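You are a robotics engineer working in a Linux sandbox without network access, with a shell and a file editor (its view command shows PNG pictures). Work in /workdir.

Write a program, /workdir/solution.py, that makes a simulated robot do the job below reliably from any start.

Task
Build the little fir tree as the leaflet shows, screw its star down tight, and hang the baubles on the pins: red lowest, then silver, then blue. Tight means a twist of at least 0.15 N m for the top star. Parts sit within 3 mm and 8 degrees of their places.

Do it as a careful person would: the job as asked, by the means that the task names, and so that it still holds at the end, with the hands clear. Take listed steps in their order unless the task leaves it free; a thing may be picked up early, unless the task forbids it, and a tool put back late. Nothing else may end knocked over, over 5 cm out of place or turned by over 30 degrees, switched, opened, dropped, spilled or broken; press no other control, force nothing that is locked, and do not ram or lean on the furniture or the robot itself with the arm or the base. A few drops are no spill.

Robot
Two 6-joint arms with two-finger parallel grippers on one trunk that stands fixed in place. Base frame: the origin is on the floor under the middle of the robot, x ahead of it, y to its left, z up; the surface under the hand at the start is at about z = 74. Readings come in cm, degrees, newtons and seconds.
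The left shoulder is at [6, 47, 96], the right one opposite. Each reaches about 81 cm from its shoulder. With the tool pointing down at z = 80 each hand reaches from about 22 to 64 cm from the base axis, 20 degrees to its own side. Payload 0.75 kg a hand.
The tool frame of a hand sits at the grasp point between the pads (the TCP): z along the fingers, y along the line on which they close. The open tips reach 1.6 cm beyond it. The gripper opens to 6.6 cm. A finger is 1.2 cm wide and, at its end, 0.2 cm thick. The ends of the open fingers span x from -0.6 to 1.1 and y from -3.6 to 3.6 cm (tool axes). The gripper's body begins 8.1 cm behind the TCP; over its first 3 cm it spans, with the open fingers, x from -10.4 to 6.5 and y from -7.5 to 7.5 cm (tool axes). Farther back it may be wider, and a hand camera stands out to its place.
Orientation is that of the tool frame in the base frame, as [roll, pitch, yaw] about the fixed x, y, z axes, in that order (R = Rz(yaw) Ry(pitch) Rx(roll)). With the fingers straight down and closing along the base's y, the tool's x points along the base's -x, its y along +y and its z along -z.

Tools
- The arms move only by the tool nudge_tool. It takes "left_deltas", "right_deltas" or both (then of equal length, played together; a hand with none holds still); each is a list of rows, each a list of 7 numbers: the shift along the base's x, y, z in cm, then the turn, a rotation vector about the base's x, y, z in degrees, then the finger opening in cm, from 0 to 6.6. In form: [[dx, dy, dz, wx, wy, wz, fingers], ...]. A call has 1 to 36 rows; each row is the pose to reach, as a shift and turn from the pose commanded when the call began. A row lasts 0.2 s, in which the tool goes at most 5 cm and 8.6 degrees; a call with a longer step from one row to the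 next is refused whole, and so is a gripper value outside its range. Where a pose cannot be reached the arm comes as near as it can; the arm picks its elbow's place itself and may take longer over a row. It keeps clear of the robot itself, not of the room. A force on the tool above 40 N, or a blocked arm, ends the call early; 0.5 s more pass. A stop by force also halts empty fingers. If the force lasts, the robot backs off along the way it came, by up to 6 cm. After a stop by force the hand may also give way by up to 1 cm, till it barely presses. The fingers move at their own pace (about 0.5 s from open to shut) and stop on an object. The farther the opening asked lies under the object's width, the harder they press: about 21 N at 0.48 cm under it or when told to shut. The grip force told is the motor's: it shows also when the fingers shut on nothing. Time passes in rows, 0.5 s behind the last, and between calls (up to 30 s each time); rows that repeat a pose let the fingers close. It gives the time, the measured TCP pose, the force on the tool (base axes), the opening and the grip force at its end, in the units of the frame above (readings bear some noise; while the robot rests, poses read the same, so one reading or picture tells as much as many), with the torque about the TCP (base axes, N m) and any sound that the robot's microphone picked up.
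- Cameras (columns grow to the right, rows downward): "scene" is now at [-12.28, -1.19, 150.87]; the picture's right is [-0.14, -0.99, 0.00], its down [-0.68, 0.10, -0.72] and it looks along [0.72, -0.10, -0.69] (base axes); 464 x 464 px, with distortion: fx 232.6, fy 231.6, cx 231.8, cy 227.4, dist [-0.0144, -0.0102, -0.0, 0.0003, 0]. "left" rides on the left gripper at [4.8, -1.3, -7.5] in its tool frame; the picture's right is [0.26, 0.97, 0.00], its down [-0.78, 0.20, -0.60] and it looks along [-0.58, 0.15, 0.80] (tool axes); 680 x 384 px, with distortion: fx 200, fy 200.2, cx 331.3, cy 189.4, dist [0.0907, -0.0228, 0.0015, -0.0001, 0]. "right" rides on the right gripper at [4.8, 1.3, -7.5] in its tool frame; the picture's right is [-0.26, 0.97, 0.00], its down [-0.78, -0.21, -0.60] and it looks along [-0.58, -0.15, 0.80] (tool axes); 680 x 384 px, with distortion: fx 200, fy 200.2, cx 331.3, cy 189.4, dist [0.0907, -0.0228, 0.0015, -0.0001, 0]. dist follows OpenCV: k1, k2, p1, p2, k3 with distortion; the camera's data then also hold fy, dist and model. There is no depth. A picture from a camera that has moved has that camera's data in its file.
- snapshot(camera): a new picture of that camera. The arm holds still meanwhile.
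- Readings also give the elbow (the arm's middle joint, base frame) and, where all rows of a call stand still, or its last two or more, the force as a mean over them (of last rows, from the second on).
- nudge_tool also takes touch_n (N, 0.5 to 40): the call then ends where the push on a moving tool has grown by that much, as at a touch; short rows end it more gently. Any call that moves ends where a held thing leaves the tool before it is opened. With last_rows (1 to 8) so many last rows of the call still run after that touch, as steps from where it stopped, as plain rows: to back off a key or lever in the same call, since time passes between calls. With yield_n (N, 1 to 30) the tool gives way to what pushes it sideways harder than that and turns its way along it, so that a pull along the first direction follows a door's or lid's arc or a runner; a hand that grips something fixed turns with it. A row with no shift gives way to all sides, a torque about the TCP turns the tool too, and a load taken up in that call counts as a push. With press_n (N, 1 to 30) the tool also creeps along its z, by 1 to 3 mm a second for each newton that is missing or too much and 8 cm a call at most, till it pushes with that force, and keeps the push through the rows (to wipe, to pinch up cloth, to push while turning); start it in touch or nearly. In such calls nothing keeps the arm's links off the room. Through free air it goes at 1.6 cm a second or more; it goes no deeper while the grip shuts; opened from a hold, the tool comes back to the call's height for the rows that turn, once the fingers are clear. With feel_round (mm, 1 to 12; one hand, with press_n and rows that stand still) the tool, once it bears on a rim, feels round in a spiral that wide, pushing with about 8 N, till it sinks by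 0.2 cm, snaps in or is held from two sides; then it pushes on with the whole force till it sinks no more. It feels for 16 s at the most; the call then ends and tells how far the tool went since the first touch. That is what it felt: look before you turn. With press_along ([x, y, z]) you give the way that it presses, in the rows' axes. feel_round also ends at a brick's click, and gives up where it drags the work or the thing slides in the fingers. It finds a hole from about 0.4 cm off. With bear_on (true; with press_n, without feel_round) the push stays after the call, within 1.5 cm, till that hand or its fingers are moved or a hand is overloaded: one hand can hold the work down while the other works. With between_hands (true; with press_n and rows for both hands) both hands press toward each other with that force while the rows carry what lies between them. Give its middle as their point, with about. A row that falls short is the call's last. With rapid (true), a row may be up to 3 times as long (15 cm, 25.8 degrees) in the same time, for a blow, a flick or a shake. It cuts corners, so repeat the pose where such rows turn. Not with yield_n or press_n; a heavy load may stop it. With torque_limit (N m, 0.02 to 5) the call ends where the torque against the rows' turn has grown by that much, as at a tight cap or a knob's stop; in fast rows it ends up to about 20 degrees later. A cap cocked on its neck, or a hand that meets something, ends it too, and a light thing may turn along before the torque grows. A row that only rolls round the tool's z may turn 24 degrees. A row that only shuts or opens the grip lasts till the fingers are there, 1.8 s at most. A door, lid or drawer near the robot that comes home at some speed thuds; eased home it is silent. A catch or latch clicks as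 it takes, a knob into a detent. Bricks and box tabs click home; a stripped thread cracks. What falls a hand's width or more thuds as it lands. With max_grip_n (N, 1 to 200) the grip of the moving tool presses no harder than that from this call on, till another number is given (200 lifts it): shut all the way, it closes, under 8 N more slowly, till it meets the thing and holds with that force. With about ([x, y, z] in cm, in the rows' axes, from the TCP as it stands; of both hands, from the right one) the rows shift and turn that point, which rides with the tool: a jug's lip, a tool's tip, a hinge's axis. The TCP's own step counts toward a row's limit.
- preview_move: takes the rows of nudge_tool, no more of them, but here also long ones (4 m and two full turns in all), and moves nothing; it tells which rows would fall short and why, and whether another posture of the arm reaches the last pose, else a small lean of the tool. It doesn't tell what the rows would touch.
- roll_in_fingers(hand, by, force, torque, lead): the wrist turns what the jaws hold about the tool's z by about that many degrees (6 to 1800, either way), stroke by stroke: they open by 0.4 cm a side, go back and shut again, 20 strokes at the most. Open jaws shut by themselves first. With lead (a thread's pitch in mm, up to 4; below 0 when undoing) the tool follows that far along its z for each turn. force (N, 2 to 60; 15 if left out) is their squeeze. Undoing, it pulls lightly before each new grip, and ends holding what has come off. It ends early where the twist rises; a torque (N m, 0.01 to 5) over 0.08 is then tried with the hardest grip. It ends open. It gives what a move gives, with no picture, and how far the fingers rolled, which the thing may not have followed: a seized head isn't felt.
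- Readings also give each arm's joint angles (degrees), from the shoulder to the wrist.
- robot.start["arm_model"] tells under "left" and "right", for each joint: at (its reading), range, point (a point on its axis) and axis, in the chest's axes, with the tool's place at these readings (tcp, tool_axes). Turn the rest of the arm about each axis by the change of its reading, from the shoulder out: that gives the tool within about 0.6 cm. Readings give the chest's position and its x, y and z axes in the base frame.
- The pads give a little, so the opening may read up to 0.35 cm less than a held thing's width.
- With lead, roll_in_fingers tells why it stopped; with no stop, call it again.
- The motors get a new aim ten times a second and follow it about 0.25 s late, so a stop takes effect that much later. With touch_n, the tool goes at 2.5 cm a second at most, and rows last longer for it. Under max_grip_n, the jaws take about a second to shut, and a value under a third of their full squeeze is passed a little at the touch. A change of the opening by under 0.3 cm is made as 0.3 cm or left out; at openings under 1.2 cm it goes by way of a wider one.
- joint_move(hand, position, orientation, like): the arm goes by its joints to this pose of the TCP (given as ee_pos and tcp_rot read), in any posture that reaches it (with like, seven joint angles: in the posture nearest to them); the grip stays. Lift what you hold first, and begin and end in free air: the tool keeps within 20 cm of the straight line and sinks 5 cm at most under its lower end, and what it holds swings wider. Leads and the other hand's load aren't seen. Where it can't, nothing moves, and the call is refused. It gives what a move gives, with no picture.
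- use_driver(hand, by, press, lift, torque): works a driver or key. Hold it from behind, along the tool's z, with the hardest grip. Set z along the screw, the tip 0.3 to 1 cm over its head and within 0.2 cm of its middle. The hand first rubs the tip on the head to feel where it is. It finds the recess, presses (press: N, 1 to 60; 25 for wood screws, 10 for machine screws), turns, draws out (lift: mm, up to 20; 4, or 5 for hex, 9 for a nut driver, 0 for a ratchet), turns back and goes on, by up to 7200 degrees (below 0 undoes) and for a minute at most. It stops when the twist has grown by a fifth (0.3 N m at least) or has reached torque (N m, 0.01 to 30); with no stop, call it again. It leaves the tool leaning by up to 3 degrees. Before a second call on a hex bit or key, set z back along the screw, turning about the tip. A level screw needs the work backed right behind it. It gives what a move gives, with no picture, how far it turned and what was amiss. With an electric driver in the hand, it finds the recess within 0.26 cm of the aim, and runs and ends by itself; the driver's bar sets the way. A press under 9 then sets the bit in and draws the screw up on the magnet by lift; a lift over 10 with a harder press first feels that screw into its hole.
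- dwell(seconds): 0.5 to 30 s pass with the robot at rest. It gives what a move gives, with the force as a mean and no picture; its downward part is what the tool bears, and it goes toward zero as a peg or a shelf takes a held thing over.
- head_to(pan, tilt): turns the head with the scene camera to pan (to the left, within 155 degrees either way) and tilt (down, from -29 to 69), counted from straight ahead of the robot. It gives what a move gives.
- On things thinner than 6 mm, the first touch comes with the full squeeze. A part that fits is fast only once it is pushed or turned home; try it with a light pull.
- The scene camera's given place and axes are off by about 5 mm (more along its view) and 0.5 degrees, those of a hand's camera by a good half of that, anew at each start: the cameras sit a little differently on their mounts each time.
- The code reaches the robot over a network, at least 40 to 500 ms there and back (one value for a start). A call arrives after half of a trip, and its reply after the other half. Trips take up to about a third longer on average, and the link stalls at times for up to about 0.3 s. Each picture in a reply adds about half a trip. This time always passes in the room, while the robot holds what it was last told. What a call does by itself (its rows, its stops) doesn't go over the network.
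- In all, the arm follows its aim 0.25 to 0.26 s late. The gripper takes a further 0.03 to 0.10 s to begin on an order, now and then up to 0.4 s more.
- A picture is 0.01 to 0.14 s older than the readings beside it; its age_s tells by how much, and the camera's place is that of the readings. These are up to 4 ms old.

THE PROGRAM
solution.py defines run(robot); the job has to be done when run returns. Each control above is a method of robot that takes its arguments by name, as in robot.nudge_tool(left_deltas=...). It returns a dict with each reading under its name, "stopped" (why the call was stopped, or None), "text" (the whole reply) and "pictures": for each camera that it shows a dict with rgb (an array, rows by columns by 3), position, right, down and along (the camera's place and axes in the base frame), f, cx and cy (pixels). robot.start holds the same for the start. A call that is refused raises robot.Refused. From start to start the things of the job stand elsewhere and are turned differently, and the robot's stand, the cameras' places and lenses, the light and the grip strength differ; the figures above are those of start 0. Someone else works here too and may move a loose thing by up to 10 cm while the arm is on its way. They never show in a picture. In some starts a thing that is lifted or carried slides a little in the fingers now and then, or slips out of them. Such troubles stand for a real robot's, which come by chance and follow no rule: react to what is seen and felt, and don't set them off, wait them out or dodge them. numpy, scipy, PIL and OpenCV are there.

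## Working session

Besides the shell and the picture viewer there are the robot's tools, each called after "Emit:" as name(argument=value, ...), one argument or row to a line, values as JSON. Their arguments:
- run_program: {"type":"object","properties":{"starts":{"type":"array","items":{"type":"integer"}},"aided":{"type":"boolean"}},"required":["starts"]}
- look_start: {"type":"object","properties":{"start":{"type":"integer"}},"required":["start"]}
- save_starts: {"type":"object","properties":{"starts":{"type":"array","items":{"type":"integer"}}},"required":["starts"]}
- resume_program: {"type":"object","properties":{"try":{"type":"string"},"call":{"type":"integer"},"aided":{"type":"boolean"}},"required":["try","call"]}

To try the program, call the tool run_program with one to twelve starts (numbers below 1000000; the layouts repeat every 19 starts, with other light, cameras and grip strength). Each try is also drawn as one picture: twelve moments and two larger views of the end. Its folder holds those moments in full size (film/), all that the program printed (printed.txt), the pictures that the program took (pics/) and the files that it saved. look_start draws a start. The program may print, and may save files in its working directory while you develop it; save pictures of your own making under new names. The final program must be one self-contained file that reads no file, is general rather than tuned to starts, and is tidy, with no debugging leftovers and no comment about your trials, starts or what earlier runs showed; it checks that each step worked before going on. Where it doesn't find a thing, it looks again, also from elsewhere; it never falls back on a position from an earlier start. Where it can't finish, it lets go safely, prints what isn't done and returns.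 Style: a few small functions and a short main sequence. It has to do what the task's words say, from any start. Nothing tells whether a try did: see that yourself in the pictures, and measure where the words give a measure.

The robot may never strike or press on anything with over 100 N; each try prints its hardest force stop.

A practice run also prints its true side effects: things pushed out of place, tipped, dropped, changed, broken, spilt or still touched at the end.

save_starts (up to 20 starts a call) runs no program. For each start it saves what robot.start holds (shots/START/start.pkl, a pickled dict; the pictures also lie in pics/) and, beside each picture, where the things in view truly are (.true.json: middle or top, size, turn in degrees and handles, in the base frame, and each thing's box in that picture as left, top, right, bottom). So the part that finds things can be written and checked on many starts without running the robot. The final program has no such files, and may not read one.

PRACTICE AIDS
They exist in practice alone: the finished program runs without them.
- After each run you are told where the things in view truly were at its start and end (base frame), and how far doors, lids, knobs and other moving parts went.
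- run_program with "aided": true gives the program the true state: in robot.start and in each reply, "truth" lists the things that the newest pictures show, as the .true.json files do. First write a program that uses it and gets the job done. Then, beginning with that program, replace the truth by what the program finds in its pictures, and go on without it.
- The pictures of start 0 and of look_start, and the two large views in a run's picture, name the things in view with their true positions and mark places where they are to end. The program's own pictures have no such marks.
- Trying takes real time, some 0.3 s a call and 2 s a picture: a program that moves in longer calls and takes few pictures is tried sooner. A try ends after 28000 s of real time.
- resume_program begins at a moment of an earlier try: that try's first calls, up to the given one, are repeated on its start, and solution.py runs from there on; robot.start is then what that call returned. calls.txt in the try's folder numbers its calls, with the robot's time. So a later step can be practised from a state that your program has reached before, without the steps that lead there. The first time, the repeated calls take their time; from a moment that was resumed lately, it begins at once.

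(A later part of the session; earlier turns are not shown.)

Emit:
run_program(
  starts=[38,51,53,56,57,58,59,62],
)

```text
start 38: the program ran to its end; ended at 2393 s after 1022 calls; force stops 0; side effects: none; picture: runs/027_start38/film.png
truly, at the start (base frame, cm): tree stand middle [47.2, -7.4, 83.9], turned 31.0 degrees; trunk sleeve middle [62.6, -40.8, 75.5], turned 83.0 degrees; longest bough middle [44.3, 21.5, 76.2], turned -83.0 degrees; spacer bead middle [49.8, -23.8, 75.7], turned 79.0 degrees; long bough middle [57.0, 25.7, 76.0], turned 99.0 degrees; spacer bead middle [58.4, -28.5, 75.7], turned 58.0 degrees; medium bough middle [38.8, 20.9, 76.2], turned -83.0 degrees; spacer bead middle [47.6, -34.5, 75.7], turned -121.0 degrees; short bough middle [49.7, 22.2, 76.1], turned -83.0 degrees; spacer bead middle [53.0, -30.8, 75.7], turned -49.0 degrees; shortest bough middle [33.3, 20.3, 76.1], turned -83.0 degrees; red ring bauble middle [58.2, -48.4, 77.1], turned 153.0 degrees; red ring bauble middle [47.5, -29.3, 75.7], turned -11.0 degrees; silver ring bauble middle [29.8, -40.2, 77.1], turned -146.0 degrees; silver ring bauble middle [38.2, -23.4, 77.1], turned 7.0 degrees; blue ring bauble middle [36.4, -38.3, 76.3], turned 104.0 degrees
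truly, at the end (base frame, cm): tree stand middle [29.5, 2.0, 83.9], turned -149.0 degrees; trunk sleeve middle [29.5, 2.0, 79.3], turned 178.0 degrees; longest bough middle [29.4, 2.0, 81.2], turned 122.0 degrees; spacer bead middle [29.5, 2.0, 82.5], turned -68.0 degrees; long bough middle [29.5, 2.0, 84.0], turned -148.0 degrees; spacer bead middle [29.4, 2.0, 90.9], turned -38.0 degrees; medium bough middle [29.5, 2.0, 86.8], turned 120.0 degrees; spacer bead middle [29.5, 2.0, 88.1], turned 96.0 degrees; short bough middle [29.5, 2.0, 89.5], turned 28.0 degrees; spacer bead middle [29.4, 2.0, 85.3], turned -70.0 degrees; shortest bough middle [29.5, 2.0, 92.3], turned 116.0 degrees; red ring bauble middle [35.1, -7.0, 79.2], turned -58.0 degrees; red ring bauble middle [23.8, 11.0, 79.2], turned 122.0 degrees; silver ring bauble middle [21.8, -2.7, 82.1], turned 32.0 degrees; silver ring bauble middle [37.1, 6.7, 82.1], turned -148.0 degrees; blue ring bauble middle [25.7, 8.4, 84.8], turned 118.0 degrees

start 51: the program ran to its end; ended at 2193 s after 894 calls; force stops 0; side effects: none; picture: runs/027_start51/film.png
truly, at the start (base frame, cm): tree stand middle [39.4, 13.5, 83.9], turned -29.0 degrees; trunk sleeve middle [55.9, -31.8, 76.1], turned -98.0 degrees; longest bough middle [42.6, 38.7, 76.2], turned -89.0 degrees; spacer bead middle [49.2, -8.2, 75.7], turned 166.0 degrees; long bough middle [53.6, 39.0, 76.2], turned -89.0 degrees; spacer bead middle [54.7, -8.0, 75.7], turned 57.0 degrees; medium bough middle [37.1, 38.6, 76.2], turned -89.0 degrees; spacer bead middle [45.0, -28.3, 75.7], turned 91.0 degrees; short bough middle [48.1, 38.8, 76.1], turned -89.0 degrees; spacer bead middle [44.8, -32.9, 75.7],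 turned 118.0 degrees; shortest bough middle [31.6, 38.5, 76.1], turned -89.0 degrees; red ring bauble middle [29.7, -12.6, 77.1], turned 151.0 degrees; red ring bauble middle [47.9, -13.6, 77.1], turned -75.0 degrees; silver ring bauble middle [39.0, -32.3, 77.1], turned -135.0 degrees; silver ring bauble middle [38.8, -11.0, 76.2], turned 87.0 degrees; blue ring bauble middle [63.6, -18.0, 74.9], turned -175.0 degrees
truly, at the end (base frame, cm): tree stand middle [36.0, 7.7, 83.9], turned -101.0 degrees; trunk sleeve middle [36.0, 7.7, 79.3], turned -146.0 degrees; longest bough middle [36.0, 7.7, 81.2], turned 79.0 degrees; spacer bead middle [36.0, 7.7, 82.5], turned 106.0 degrees; long bough middle [36.0, 7.7, 84.0], turned 169.0 degrees; spacer bead middle [36.0, 7.7, 85.3], turned 64.0 degrees; medium bough middle [36.0, 7.7, 86.8], turned -101.0 degrees; spacer bead middle [36.0, 7.7, 88.1], turned -26.0 degrees; short bough middle [36.0, 7.7, 89.5], turned -13.0 degrees; spacer bead middle [36.0, 7.7, 90.9], turned 88.0 degrees; shortest bough middle [36.0, 7.7, 92.3], turned 76.0 degrees; red ring bauble middle [33.9, -2.7, 79.2], turned 79.0 degrees; red ring bauble middle [38.1, 18.1, 79.2], turned -101.0 degrees; silver ring bauble middle [27.2, 9.3, 82.0], turned -11.0 degrees; blue ring bauble middle [34.6, 0.3, 84.9], turned 79.0 degrees; blue ring bauble middle [37.4, 14.9, 84.9], turned -101.0 degrees

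start 53: the program ran to its end; ended at 1656 s after 678 calls; force stops 0; side effects: none; picture: runs/027_start53/film.png
truly, at the start (base frame, cm): tree stand middle [52.7, 4.3, 83.9], turned -55.0 degrees; trunk sleeve middle [49.6, -26.7, 76.1], turned 49.0 degrees; longest bough middle [42.9, 29.2, 76.2], turned -89.0 degrees; spacer bead middle [30.2, -27.7, 75.7], turned 114.0 degrees; long bough middle [58.7, 37.6, 75.1], turned 96.0 degrees; spacer bead middle [44.3, -28.2, 75.7], turned -168.0 degrees; medium bough middle [37.4, 29.1, 76.2], turned -89.0 degrees; spacer bead middle [40.7, -41.4, 75.7], turned 131.0 degrees; short bough middle [48.4, 29.3, 76.1], turned -89.0 degrees; spacer bead middle [43.8, -34.1, 75.7], turned 132.0 degrees; shortest bough middle [31.9, 29.0, 76.1], turned -89.0 degrees; red ring bauble middle [58.4, -30.1, 77.1], turned 45.0 degrees; red ring bauble middle [51.6, -38.5, 77.1], turned -96.0 degrees; silver ring bauble middle [35.6, -38.6, 77.1], turned -144.0 degrees; silver ring bauble middle [50.8, -18.3, 77.1], turned 48.0 degrees; blue ring bauble middle [43.1, -13.1, 74.9], turned 66.0 degrees
truly, at the end (base frame, cm): tree stand middle [34.7, -4.1, 83.9], turned -30.0 degrees; trunk sleeve middle [34.7, -4.1, 79.3], turned 163.0 degrees; longest bough middle [34.7, -4.1, 81.2], turned -30.0 degrees; long bough middle [34.7, -4.1, 84.0], turned -120.0 degrees; spacer bead middle [34.7, -4.1, 85.2], turned -69.0 degrees; medium bough middle [34.7, -4.1, 86.8], turned -30.0 degrees; spacer bead middle [34.7, -4.1, 90.8], turned -9.0 degrees; short bough middle [34.7, -4.1, 89.4], turned -121.0 degrees; shortest bough middle [34.7, -4.1, 92.2], turned 150.0 degrees; red ring bauble middle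 [58.4, -30.1, 77.1], turned 45.0 degrees; red ring bauble middle [51.6, -38.5, 77.1], turned -96.0 degrees; silver ring bauble middle [35.6, -38.6, 77.1], turned -144.0 degrees; silver ring bauble middle [50.8, -18.3, 77.1], turned 48.0 degrees; blue ring bauble middle [43.1, -13.1, 74.9], turned 66.0 degrees; blue ring bauble middle [23.9, -33.5, 74.5], turned -13.0 degrees; top star middle [45.8, -26.8, 75.7], turned 90.0 degrees

start 56: the program ran to its end; ended at 2369 s after 979 calls; force stops 0; side effects: none; picture: runs/027_start56/film.png
truly, at the start (base frame, cm): tree stand middle [39.3, 5.3, 83.9], turned 156.0 degrees; trunk sleeve middle [56.9, -15.5, 75.5], turned 179.0 degrees; longest bough middle [43.7, 32.3, 76.2], turned -85.0 degrees; spacer bead middle [51.3, -28.3, 75.7], turned 44.0 degrees; long bough middle [57.0, 38.2, 75.9], turned 113.0 degrees; spacer bead middle [34.0, -15.8, 75.2], turned 176.0 degrees; medium bough middle [38.2, 31.8, 76.2], turned -85.0 degrees; spacer bead middle [49.7, -16.4, 75.3], turned -176.0 degrees; short bough middle [49.2, 32.8, 76.1], turned -85.0 degrees; spacer bead middle [60.5, -31.7, 75.2], turned 91.0 degrees; shortest bough middle [32.7, 31.3, 76.1], turned -85.0 degrees; red ring bauble middle [46.3, -32.8, 76.1], turned 85.0 degrees; red ring bauble middle [29.1, -37.0, 77.1], turned -40.0 degrees; silver ring bauble middle [35.7, -41.2, 77.1], turned -40.0 degrees; silver ring bauble middle [39.2, -19.8, 77.1], turned -157.0 degrees; blue ring bauble middle [51.1, -40.7, 77.1], turned -83.0 degrees
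truly, at the end (base frame, cm): tree stand middle [35.1, 5.6, 83.9], turned 73.0 degrees; trunk sleeve middle [35.0, 5.6, 79.3], turned -49.0 degrees; longest bough middle [35.0, 5.6, 81.2], turned 73.0 degrees; spacer bead middle [35.1, 5.6, 88.1], turned 25.0 degrees; long bough middle [35.0, 5.6, 84.0], turned -17.0 degrees; spacer bead middle [35.0, 5.6, 82.5], turned -119.0 degrees; medium bough middle [35.0, 5.6, 86.8], turned -108.0 degrees; spacer bead middle [35.1, 5.6, 85.3], turned 125.0 degrees; short bough middle [35.1, 5.6, 89.5], turned 160.0 degrees; spacer bead middle [35.0, 5.6, 90.9], turned -2.0 degrees; shortest bough middle [35.1, 5.6, 92.3], turned -111.0 degrees; red ring bauble middle [31.9, -4.5, 79.3], turned -107.0 degrees; red ring bauble middle [38.1, 15.7, 79.2], turned -107.0 degrees; silver ring bauble middle [26.4, 8.2, 82.0], turned -17.0 degrees; blue ring bauble middle [37.3, 12.6, 84.8], turned 72.0 degrees; blue ring bauble middle [32.7, -1.5, 84.9], turned 72.0 degrees

start 57: the program ran to its end; ended at 2454 s after 953 calls; force stops 0; side effects: none; picture: runs/027_start57/film.png
truly, at the start (base frame, cm): tree stand middle [47.2, -7.3, 83.9], turned 31.0 degrees; trunk sleeve middle [62.6, -40.8, 75.5], turned 83.0 degrees; longest bough middle [44.3, 21.5, 76.2], turned -83.0 degrees; spacer bead middle [49.8, -23.8, 75.7], turned 79.0 degrees; long bough middle [57.0, 25.8, 76.0], turned 99.0 degrees; spacer bead middle [58.4, -28.5, 75.7], turned 58.0 degrees; medium bough middle [38.8, 20.9, 76.2], turned -83.0 degrees; spacer bead middle [47.6, -34.5, 75.7], turned -121.0 degrees; short bough middle [49.7, 22.2, 76.1], turned -83.0 degrees; spacer bead middle [53.0, -30.8, 75.7], turned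 -49.0 degrees; shortest bough middle [33.3, 20.3, 76.1], turned -83.0 degrees; red ring bauble middle [58.2, -48.4, 77.1], turned 153.0 degrees; red ring bauble middle [47.5, -29.3, 75.7], turned -11.0 degrees; silver ring bauble middle [29.8, -40.2, 77.1], turned -146.0 degrees; silver ring bauble middle [38.2, -23.4, 77.1], turned 7.0 degrees; blue ring bauble middle [36.5, -38.3, 76.3], turned 104.0 degrees
truly, at the end (base frame, cm): tree stand middle [30.4, -1.3, 83.9], turned -149.0 degrees; trunk sleeve middle [30.4, -1.2, 79.3], turned -175.0 degrees; longest bough middle [30.3, -1.3, 81.2], turned -58.0 degrees; spacer bead middle [30.3, -1.3, 82.5], turned -106.0 degrees; long bough middle [30.3, -1.3, 84.0], turned -149.0 degrees; spacer bead middle [30.3, -1.3, 88.1], turned -127.0 degrees; medium bough middle [30.3, -1.3, 86.8], turned 121.0 degrees; spacer bead middle [30.4, -1.3, 90.9], turned -102.0 degrees; short bough middle [30.4, -1.3, 89.5], turned 29.0 degrees; spacer bead middle [30.4, -1.3, 85.3], turned 136.0 degrees; shortest bough middle [30.4, -1.3, 92.3], turned 117.0 degrees; red ring bauble middle [36.0, -10.2, 79.2], turned -58.0 degrees; red ring bauble middle [24.7, 7.7, 79.2], turned 122.0 degrees; silver ring bauble middle [38.0, 3.4, 82.0], turned -149.0 degrees; silver ring bauble middle [22.7, -6.0, 82.0], turned -149.0 degrees; blue ring bauble middle [34.2, -7.6, 84.9], turned 121.0 degrees

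start 58: the program ran to its end; ended at 2618 s after 1075 calls; force stops 0; side effects: none; picture: runs/027_start58/film.png
truly, at the start (base frame, cm): tree stand middle [43.0, 5.2, 83.9], turned -147.0 degrees; trunk sleeve middle [60.7, -26.6, 75.7], turned -78.0 degrees; longest bough middle [43.1, 34.6, 76.2], turned -92.0 degrees; spacer bead middle [52.1, -30.5, 75.7], turned -116.0 degrees; long bough middle [54.1, 34.2, 76.2], turned -92.0 degrees; spacer bead middle [31.4, -22.2, 75.7], turned -89.0 degrees; medium bough middle [37.6, 34.8, 76.2], turned -92.0 degrees; spacer bead middle [50.1, -38.6, 75.7], turned -147.0 degrees; short bough middle [48.6, 34.4, 76.1], turned -92.0 degrees; spacer bead middle [43.2, -39.3, 75.7], turned 41.0 degrees; shortest bough middle [32.1, 35.0, 76.1], turned -92.0 degrees; red ring bauble middle [52.5, -12.9, 75.0], turned 136.0 degrees; red ring bauble middle [30.1, -31.1, 77.1], turned -16.0 degrees; silver ring bauble middle [36.7, -18.1, 77.1], turned 93.0 degrees; silver ring bauble middle [36.0, -42.7, 77.1], turned 73.0 degrees; blue ring bauble middle [36.3, -36.9, 76.5], turned 152.0 degrees
truly, at the end (base frame, cm): tree stand middle [33.6, 4.5, 83.9], turned -62.0 degrees; trunk sleeve middle [33.6, 4.4, 79.3], turned 111.0 degrees; longest bough middle [33.6, 4.5, 81.2], turned -152.0 degrees; spacer bead middle [33.7, 4.4, 85.3], turned 85.0 degrees; long bough middle [33.6, 4.5, 84.0], turned -62.0 degrees; spacer bead middle [33.6, 4.5, 82.5], turned -131.0 degrees; medium bough middle [33.6, 4.5, 86.8], turned 28.0 degrees; spacer bead middle [33.6, 4.5, 90.9], turned 0.0 degrees; short bough middle [33.6, 4.5, 89.5], turned 116.0 degrees; spacer bead middle [33.7, 4.5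, 88.1], turned 50.0 degrees; shortest bough middle [33.6, 4.5, 92.3], turned -155.0 degrees; red ring bauble middle [24.3, -0.6, 79.2], turned 29.0 degrees; red ring bauble middle [43.0, 9.5, 79.2], turned -152.0 degrees; silver ring bauble middle [29.4, 12.4, 82.0], turned 118.0 degrees; silver ring bauble middle [37.9, -3.5, 82.0], turned 118.0 degrees; blue ring bauble middle [27.1, 1.0, 84.8], turned 28.0 degrees

start 59: the program ran to its end; ended at 2524 s after 1017 calls; force stops 0; side effects: none; picture: runs/027_start59/film.png
truly, at the start (base frame, cm): tree stand middle [36.2, 5.9, 83.9], turned 58.0 degrees; trunk sleeve middle [57.8, -18.1, 75.8], turned 85.0 degrees; longest bough middle [43.5, 30.8, 76.2], turned -84.0 degrees; spacer bead middle [45.3, -26.8, 75.7], turned -159.0 degrees; long bough middle [54.4, 32.0, 76.2], turned -84.0 degrees; spacer bead middle [44.8, -43.0, 75.7], turned 101.0 degrees; medium bough middle [38.0, 30.2, 76.2], turned -84.0 degrees; spacer bead middle [38.4, -25.4, 75.7], turned 132.0 degrees; short bough middle [48.9, 31.4, 76.1], turned -84.0 degrees; spacer bead middle [60.5, -44.4, 75.3], turned -90.0 degrees; shortest bough middle [32.5, 29.6, 76.1], turned -84.0 degrees; red ring bauble middle [31.8, -26.7, 77.1], turned 38.0 degrees; red ring bauble middle [49.2, -13.9, 75.0], turned -133.0 degrees; silver ring bauble middle [64.1, -37.6, 74.9], turned -177.0 degrees; silver ring bauble middle [41.9, -18.8, 77.1], turned 23.0 degrees; blue ring bauble middle [30.1, -31.6, 77.1], turned -150.0 degrees
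truly, at the end (base frame, cm): tree stand middle [36.8, 5.5, 83.9], turned 30.0 degrees; trunk sleeve middle [36.8, 5.5, 79.3], turned 98.0 degrees; longest bough middle [36.8, 5.5, 81.2], turned 120.0 degrees; spacer bead middle [36.8, 5.6, 85.3], turned -81.0 degrees; long bough middle [36.8, 5.5, 84.0], turned -150.0 degrees; medium bough middle [36.8, 5.5, 86.8], turned -60.0 degrees; short bough middle [36.8, 5.5, 89.5], turned -152.0 degrees; shortest bough middle [36.8, 5.5, 92.3], turned -64.0 degrees; red ring bauble middle [31.5, 14.7, 79.2], turned -60.0 degrees; red ring bauble middle [42.0, -3.7, 79.2], turned 120.0 degrees; silver ring bauble middle [29.0, 1.0, 82.0], turned 30.0 degrees; blue ring bauble middle [33.1, 12.0, 84.9], turned 120.0 degrees; blue ring bauble middle [40.5, -0.9, 84.9], turned 120.0 degrees; top star middle [36.8, 5.5, 95.3], turned -146.0 degrees; parts board middle [43.5, 30.8, 74.8], turned -84.0 degrees; parts board middle [44.5, -31.6, 74.8], turned -93.0 degrees

start 62: the program ran to its end; ended at 1797 s after 666 calls; force stops 0; side effects: none; picture: runs/027_start62/film.png
truly, at the start (base frame, cm): tree stand middle [44.6, 3.1, 83.9], turned 85.0 degrees; trunk sleeve middle [31.3, -33.3, 76.1], turned -1.0 degrees; longest bough middle [43.2, 33.0, 76.2], turned -90.0 degrees; spacer bead middle [53.2, -31.0, 75.7], turned -14.0 degrees; long bough middle [58.8, 36.9, 75.3], turned 69.0 degrees; spacer bead middle [57.9, -44.7, 75.7], turned -53.0 degrees; medium bough middle [37.7, 33.0, 76.2], turned -90.0 degrees; spacer bead middle [45.7, -44.7, 75.7], turned -60.0 degrees; short bough middle [48.7, 33.0, 76.1], turned -90.0 degrees; spacer bead middle [51.9, -37.5, 75.7], turned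 -98.0 degrees; shortest bough middle [32.2, 33.0, 76.1], turned -90.0 degrees; red ring bauble middle [65.0, -34.3, 74.9], turned -8.0 degrees; red ring bauble middle [45.6, -37.3, 77.1], turned 31.0 degrees; silver ring bauble middle [54.2, -24.7, 77.1], turned 13.0 degrees; silver ring bauble middle [64.7, -26.4, 75.1], turned 93.0 degrees; blue ring bauble middle [39.5, -25.8, 76.1], turned 88.0 degrees
truly, at the end (base frame, cm): tree stand middle [35.4, -3.8, 83.9], turned 61.0 degrees; longest bough middle [35.4, -3.7, 81.2], turned -27.0 degrees; long bough middle [35.3, -3.7, 84.0], turned -118.0 degrees; spacer bead middle [35.4, -3.8, 90.8], turned -126.0 degrees; medium bough middle [35.4, -3.8, 86.8], turned 151.0 degrees; spacer bead middle [35.3, -3.8, 88.0], turned 48.0 degrees; short bough middle [35.4, -3.8, 89.4], turned 62.0 degrees; spacer bead middle [35.4, -3.7, 85.2], turned -5.0 degrees; shortest bough middle [35.4, -3.8, 92.2], turned 152.0 degrees; red ring bauble middle [65.0, -34.3, 74.9], turned -8.0 degrees; red ring bauble middle [45.6, -37.3, 77.1], turned 31.0 degrees; silver ring bauble middle [54.2, -24.7, 77.1], turned 13.0 degrees; silver ring bauble middle [64.7, -26.4, 75.1], turned 93.0 degrees; blue ring bauble middle [39.5, -25.8, 76.1], turned 87.0 degrees; blue ring bauble middle [51.4, -43.5, 77.1], turned -1.0 degrees; top star middle [53.6, -32.4, 75.7], turned -12.0 degrees
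```

```bash
cd /workdir; ls runs | tail -20; cat w/sum.sh
```

```text
025_start45
025_start46
025_start47
025_start48
026_start49
026_start50
026_start51
026_start52
026_start53
026_start54
026_start55
026_start56
027_start38
027_start51
027_start53
027_start56
027_start57
027_start58
027_start59
027_start62
#!/bin/bash
# summary of runs: troubles only
for d in /workdir/runs/$1*; do echo "== $(basename $d) $(grep MARK $d/log.txt | tail -1)"; grep -E "PRINT|!!|WIGGLES|Error|False" $d/log.txt | cut -c1-${2:-130} | head -${3:-16}; done
```

```bash
cd /workdir; w/sum.sh 027 170 22
```

```text
== 027_start38 1021 2388s MARK 25 decorate blue bauble cpu 350
220 467s PRINT there was no room to pick the long bough up
376 801s refit bead False 0.04 [ 58.06 -28.92  75.68] [0. 0. 0. 0. 0. 0.]
387 823s PRINT the bead is not where it was
477 1027s PRINT no room to place the star
478 1032s PRINT the star sits badly in the hand
479 1038s PRINT the star sits badly in the hand
490 1063s refit star False 0.01 [52.1  47.92 76.53] [0. 0. 0. 0. 0. 0.]
501 1089s PRINT the star is not where it was
878 2017s   !! nudge_tool stopped in row 8 (right hand): the held thing left the tool; the commanded pose is now the measured one []
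878 2017s PRINT the right arm stopped in row 8 (right hand): the held thing left the tool; the commanded pose is now the measured one
1022 2393s PRINT The tree is built and decorated.
== 027_start51 893 2186s MARK 25 decorate blue bauble cpu 310
192 426s   WIGGLES 2 True 10.301277862590146 [-0.07  0.17  0.4 ]
358 808s refit silver bauble False 0.05 [ 39.05 -32.5   76.16] [0. 0. 0. 0. 0. 0.]
717 1712s refit silver bauble False 0.02 [ 39.05 -32.5   76.16] [0. 0. 0. 0. 0. 0.]
727 1732s PRINT the silver bauble is not where it was
894 2193s PRINT The tree is built and decorated.
== 027_start53 677 1653s MARK 13 FAILED crown star cpu 457
104 244s tree False [0.03 0.03] [36.51  4.25 74.  ] -30.2 [0. 0. 0. 0.]
233 512s PRINT there was no room to pick the long bough up
458 1006s PRINT there was no room to pick the star up
478 1062s PRINT there was no room to pick the star up
499 1126s PRINT there was no room to pick the star up
519 1184s PRINT there was no room to pick the star up
540 1245s PRINT there was no room to pick the star up
544 1252s refit star False 0.11 [ 48.66 -28.55  75.91] [0. 0. 0. 0. 0. 0.]
554 1274s PRINT the star is not where it was
574 1335s PRINT there was no room to pick the star up
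595 1404s PRINT there was no room to pick the star up
616 1470s PRINT there was no room to pick the star up
636 1529s PRINT there was no room to pick the star up
657 1592s PRINT there was no room to pick the star up
677 1653s PRINT there was no room to pick the star up
678 1656s PRINT Not done: screw the star down, hang a red bauble, hang a red bauble, hang a silver bauble, hang a silver bauble, hang a blue bauble, hang a blue bauble, c
== 027_start56 978 2363s MARK 25 decorate blue bauble cpu 359
124 276s   WIGGLES 1 True 17.176820249812177 [-0.1   0.04  0.2 ]
296 641s refit star False 0.00 [ 49.08 -33.23  75.66] [0. 0. 0. 0. 0. 0.]
645 1441s hangs False 0.00 [-0.   -0.01 -0.46]
654 1464s hangs False 0.00 [-0.02 -0.11 -0.48]
664 1486s PRINT the red bauble does not hang on its pin
889 2112s tree False [0.29 0.29 0.28] [35.53  5.11 74.11] 27.4 [0. 0. 0. 0.]
979 2369s PRINT The tree is built and decorated.
== 027_start57 952 2449s MARK 25 decorate blue bauble cpu 334
219 516s PRINT there was no room to pick the long bough up
253 594s refit bead False 0.00 [ 58.1  -28.88  75.62] [0. 0. 0. 0. 0. 0.]
314 745s refit bead False 0.01 [ 47.3  -34.83  75.67] [0. 0. 0. 0. 0. 0.]
324 768s PRINT the bead is not where it was
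953 2454s PRINT The tree is built and decorated.
== 027_start58 1074 2613s MARK 25 decorate blue bauble cpu 350
609 1364s PRINT the ring of the red bauble missed the pin
610 1365s PRINT the red bauble sits badly in the hand
620 1400s PRINT the red bauble is not where it was
646 1469s bough False 0.22 [0. 0. 0. 0. 0. 0.]
647 1474s   !! nudge_tool stopped in row 16 (right hand): the held thing left the tool; the commanded pose is now the measured one ['heard: thud']
647 1474s PRINT the right arm stopped in row 16 (right hand): the held thing left the tool; the commanded pose is now the measured one
664 1506s refit red bauble False 0.00 [ 50.47 -28.26  77.09] [0. 0. 0. 0. 0. 0.]
674 1529s PRINT the red bauble is not where it was
803 1888s   !! nudge_tool stopped in row 1 (right hand): the held thing left the tool; the commanded pose is now the measured one []
803 1888s PRINT the right arm stopped in row 1 (right hand): the held thing left the tool; the commanded pose is now the measured one
982 2376s PRINT no room to place the blue bauble
1001 2424s PRINT no room to place the blue bauble
1075 2618s PRINT The tree is built and decorated.
== 027_start59 1016 2519s MARK 25 decorate blue bauble cpu 317
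196 452s   WIGGLES 2 True 12.364507222697148 [0.1  0.07 0.3 ]
612 1415s refit blue bauble False 0.00 [ 30.05 -31.67  76.26] [0. 0. 0. 0. 0. 0.]
647 1499s hangs False 0.00 [ 0.08  0.1  -0.42]
655 1516s hangs False 0.00 [ 0.08 -0.07 -0.44]
666 1546s PRINT the red bauble does not hang on its pin
837 1996s PRINT the ring of the blue bauble missed the pin
842 2004s PRINT no room to place the blue bauble
852 2035s PRINT the blue bauble is not where it was
1017 2524s PRINT The tree is built and decorated.
== 027_start62 665 1794s MARK 13 FAILED crown star cpu 469
105 252s tree False [0.02 0.14] [35.85  4.3  74.  ] -29.9 [0. 0. 0. 0.]
200 476s   WIGGLES 2 True 17.01913453118376 [ 0.18 -0.14  0.18]
441 1062s PRINT the right hand missed the star
462 1130s PRINT there was no room to pick the star up
482 1198s PRINT there was no room to pick the star up
502 1260s PRINT there was no room to pick the star up
523 1333s PRINT there was no room to pick the star up
531 1368s refit star False 0.14 [ 55.47 -34.77  75.63] [0. 0. 0. 0. 0. 0.]
541 1390s PRINT the star is not where it was
561 1455s PRINT there was no room to pick the star up
583 1526s PRINT there was no room to pick the star up
604 1597s PRINT there was no room to pick the star up
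625 1670s PRINT there was no room to pick the star up
645 1731s PRINT there was no room to pick the star up
665 1794s PRINT there was no room to pick the star up
666 1797s PRINT Not done: screw the star down, hang a red bauble, hang a red bauble, hang a silver bauble, hang a silver bauble, hang a blue bauble, hang a blue bauble, c
```

```bash
cd /workdir; grep -n "" runs/027_start53/log.txt | sed -n '1,60p' | cut -c1-170; echo ...; awk '$1>=436 && $1<=480' runs/027_start53/log.txt | cut -c1-190
```

```text
1:3 3s pot [52.8  4.4 74. ]
2:58 82s pot [52.8  4.4 74. ]
3:69 114s pot [52.8  4.4 74. ]
4:79 147s tree True [0.53 0.53] [52.75  4.41 73.99] 0.0 [-0.05  0.01 -0.01  0.02]
5:79 147s found 18 
6:79 147s MARK 1 survey cpu 76
7:80 147s pot [52.8  4.4 74. ]
8:86 194s tree True [0.46 0.46] [52.77  4.45 73.99] 0.1 [-0.03  0.05 -0.01  0.04]
9:86 194s tree True [0.58 0.58] [52.75  4.46 74.01] 36.0 [-0.01  0.01  0.01 -0.01]
10:87 200s plan stand left cost 5.17 pitch 61
11:87 200s plan stand right cost 5.14 pitch 53
12:91 214s tree True [0.51 0.51] [52.74  4.44 74.04] -54.0 [-0.01 -0.02  0.03 -0.02]
13:91 214s plan stand right cost 5.13 pitch 51
14:96 228s closed stand right 0.87 [-0.13 -0.2  -0.18]
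15:97 229s way cost 5.09
16:98 234s let go stand right lag [ 0.45 -0.2  -0.05] f [-1.5 -4.9  7.6] 
17:104 244s tree False [0.03 0.03] [36.51  4.25 74.  ] -30.2 [0. 0. 0. 0.]
18:106 249s pot [34.8 -4.4 74. ]
19:112 264s tree True [0.64 0.64] [34.71 -4.03 74.04] -30.2 [-0.09  0.37  0.04  0.05]
20:112 264s tree True [0.64 0.64] [34.71 -4.04 74.04] -30.1 [-0.   -0.   -0.    0.04]
21:112 264s MARK 2 move_stand cpu 85
22:116 273s refit sleeve True 0.78 [ 49.7  -26.57  76.12] [-0.05 -0.01  0.04 -0.2   0.31  0.  ]
23:116 273s refit bead True 0.73 [ 44.42 -28.09  75.74] [-0.03  0.01  0.    0.71  0.18  0.  ]
24:116 273s plan sleeve right cost 0.80 pitch 43
25:120 284s closed sleeve right 2.85 [-0.09  0.16 -0.18]
26:122 285s held sleeve 1 0.51 [-0.25  0.   -0.06  0.05 -0.11 -0.05]
27:122 285s way cost 0.03
28:126 292s held sleeve 2 0.37 [ 0.02  0.01  0.11 -0.04 -0.66  0.04]
29:126 292s tree True [0.61 0.61] [34.76 -4.05 74.04] -30.1 [ 0.05 -0.01 -0.    0.01]
30:126 292s way cost 0.03
31:129 303s held sleeve 1 0.59 [ 0.21 -0.01  0.28  0.05  1.46 -0.75]
32:129 303s way cost 0.03
33:131 305s held sleeve 1 0.55 [ 0.02 -0.01 -0.06 -0.07 -0.08  0.08]
34:141 322s let go sleeve right lag [-0.01 -0.01 -0.01] f [ 1.5  0.1 -0.2] 
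35:147 329s height -0.04 0.60 [ -0.05   0.02  -0.04   0.25   0.27 159.29]
36:147 329s MARK 3 stack sleeve cpu 90
37:152 343s refit longest bough True 0.66 [42.72 29.25 76.13] [-0.01 -0.02  0.05  0.08  0.87  0.06]
38:152 343s refit medium bough True 0.67 [37.25 29.15 76.16] [0.02 0.01 0.08 0.27 0.08 0.15]
39:152 343s refit short bough True 0.63 [48.23 29.37 76.11] [-0.   -0.01  0.04  0.19  0.09  0.34]
40:152 343s plan longest bough left cost 0.88 pitch 54
41:156 353s closed longest bough left 2.88 [ 0.2  -0.09  0.02]
42:158 354s held longest bough 1 0.37 [ 0.37 -0.01  0.62 -0.04 -0.33 -0.16]
43:158 354s way cost 0.09
44:162 361s held longest bough 2 0.23 [ 0.29  0.01  0.19  0.38 -0.78  0.1 ]
45:162 361s tree True [0.33 0.33] [34.71 -4.17 74.09] -30.1 [-0.05 -0.12  0.05  0.03]
46:162 361s way cost 0.03
47:164 366s held longest bough 1 0.42 [ 0.04 -0.    0.06 -0.04  0.32  0.  ]
48:173 381s let go longest bough left lag [-0.    0.02 -0.09] f [-0.1  0.3 -0.9] 
49:179 395s height -0.09 0.52 [   0.03    0.02   -0.09   -0.19   -0.48 -179.8 ]
50:179 395s MARK 4 stack longest bough cpu 96
51:184 408s refit bead True 0.75 [ 30.39 -27.59  75.68] [ 0.03  0.03 -0.03  0.33  0.33 -0.  ]
52:184 408s plan bead right cost 1.22 pitch 58
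53:188 416s closed bead right 2.37 [ 0.03  0.2  -0.07]
54:190 418s held bead 1 0.60 [-0.29  0.01  0.07  0.24  0.03 -0.15]
55:190 418s way cost 0.08
56:194 427s held bead 2 0.58 [-0.1   0.02  0.15  0.37  0.82 -0.24]
57:194 427s tree True [0.54 0.54 0.54] [34.77 -4.   73.99] -30.2 [ 0.06  0.18 -0.1  -0.13]
58:194 427s way cost 0.11
59:196 436s held bead 1 0.49 [ 0.16 -0.01 -0.31 -0.22 -0.41  0.14]
60:196 436s way cost 0.17
...
440 948s refit star True 0.69 [ 57.9  -38.67  75.66] [-0.06  0.03  0.01 -1.17  0.07  0.03]
444 974s refit star True 0.72 [ 57.92 -38.68  75.62] [ 0.02 -0.01 -0.04  0.63 -0.62  0.3 ]
444 974s plan star right cost 0.78 pitch 85
448 986s closed star right 2.55 [-0.02  0.15 -0.06]
450 988s held star 1 0.61 [-0.1   0.02 -0.14 12.74  0.33 -2.85]
450 988s way cost 0.14
452 995s held star 1 0.50 [-0.1   0.01  0.19  7.36  0.96  1.13]
452 995s way cost 0.16
454 1000s held star 1 0.52 [ 0.02  0.   -0.08 -1.14 -0.01 -2.48]
456 1003s let go star right lag [0.09 0.11 0.13] f [-0.2 -0.1  1.3] 
458 1006s PRINT there was no room to pick the star up
462 1012s refit star True 0.66 [ 47.14 -29.74  75.69] [ -0.39   0.05  -0.42   7.77 -13.04   2.97]
466 1044s refit star True 0.72 [ 47.17 -29.76  75.58] [ 0.03 -0.02 -0.11  0.63  0.39 -0.11]
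466 1044s plan star right cost 1.01 pitch 74
470 1051s closed star right 2.44 [0.03 0.21 0.1 ]
472 1053s held star 1 0.66 [-0.22 -0.01 -0.06 -1.31  2.17  0.14]
472 1053s way cost 0.00
474 1056s held star 1 0.60 [-0.05  0.01  0.01  0.13 -0.49  0.26]
476 1059s let go star right lag [0.17 0.06 0.18] f [ 0.  -0.7  0.8] 
478 1062s PRINT there was no room to pick the star up
```

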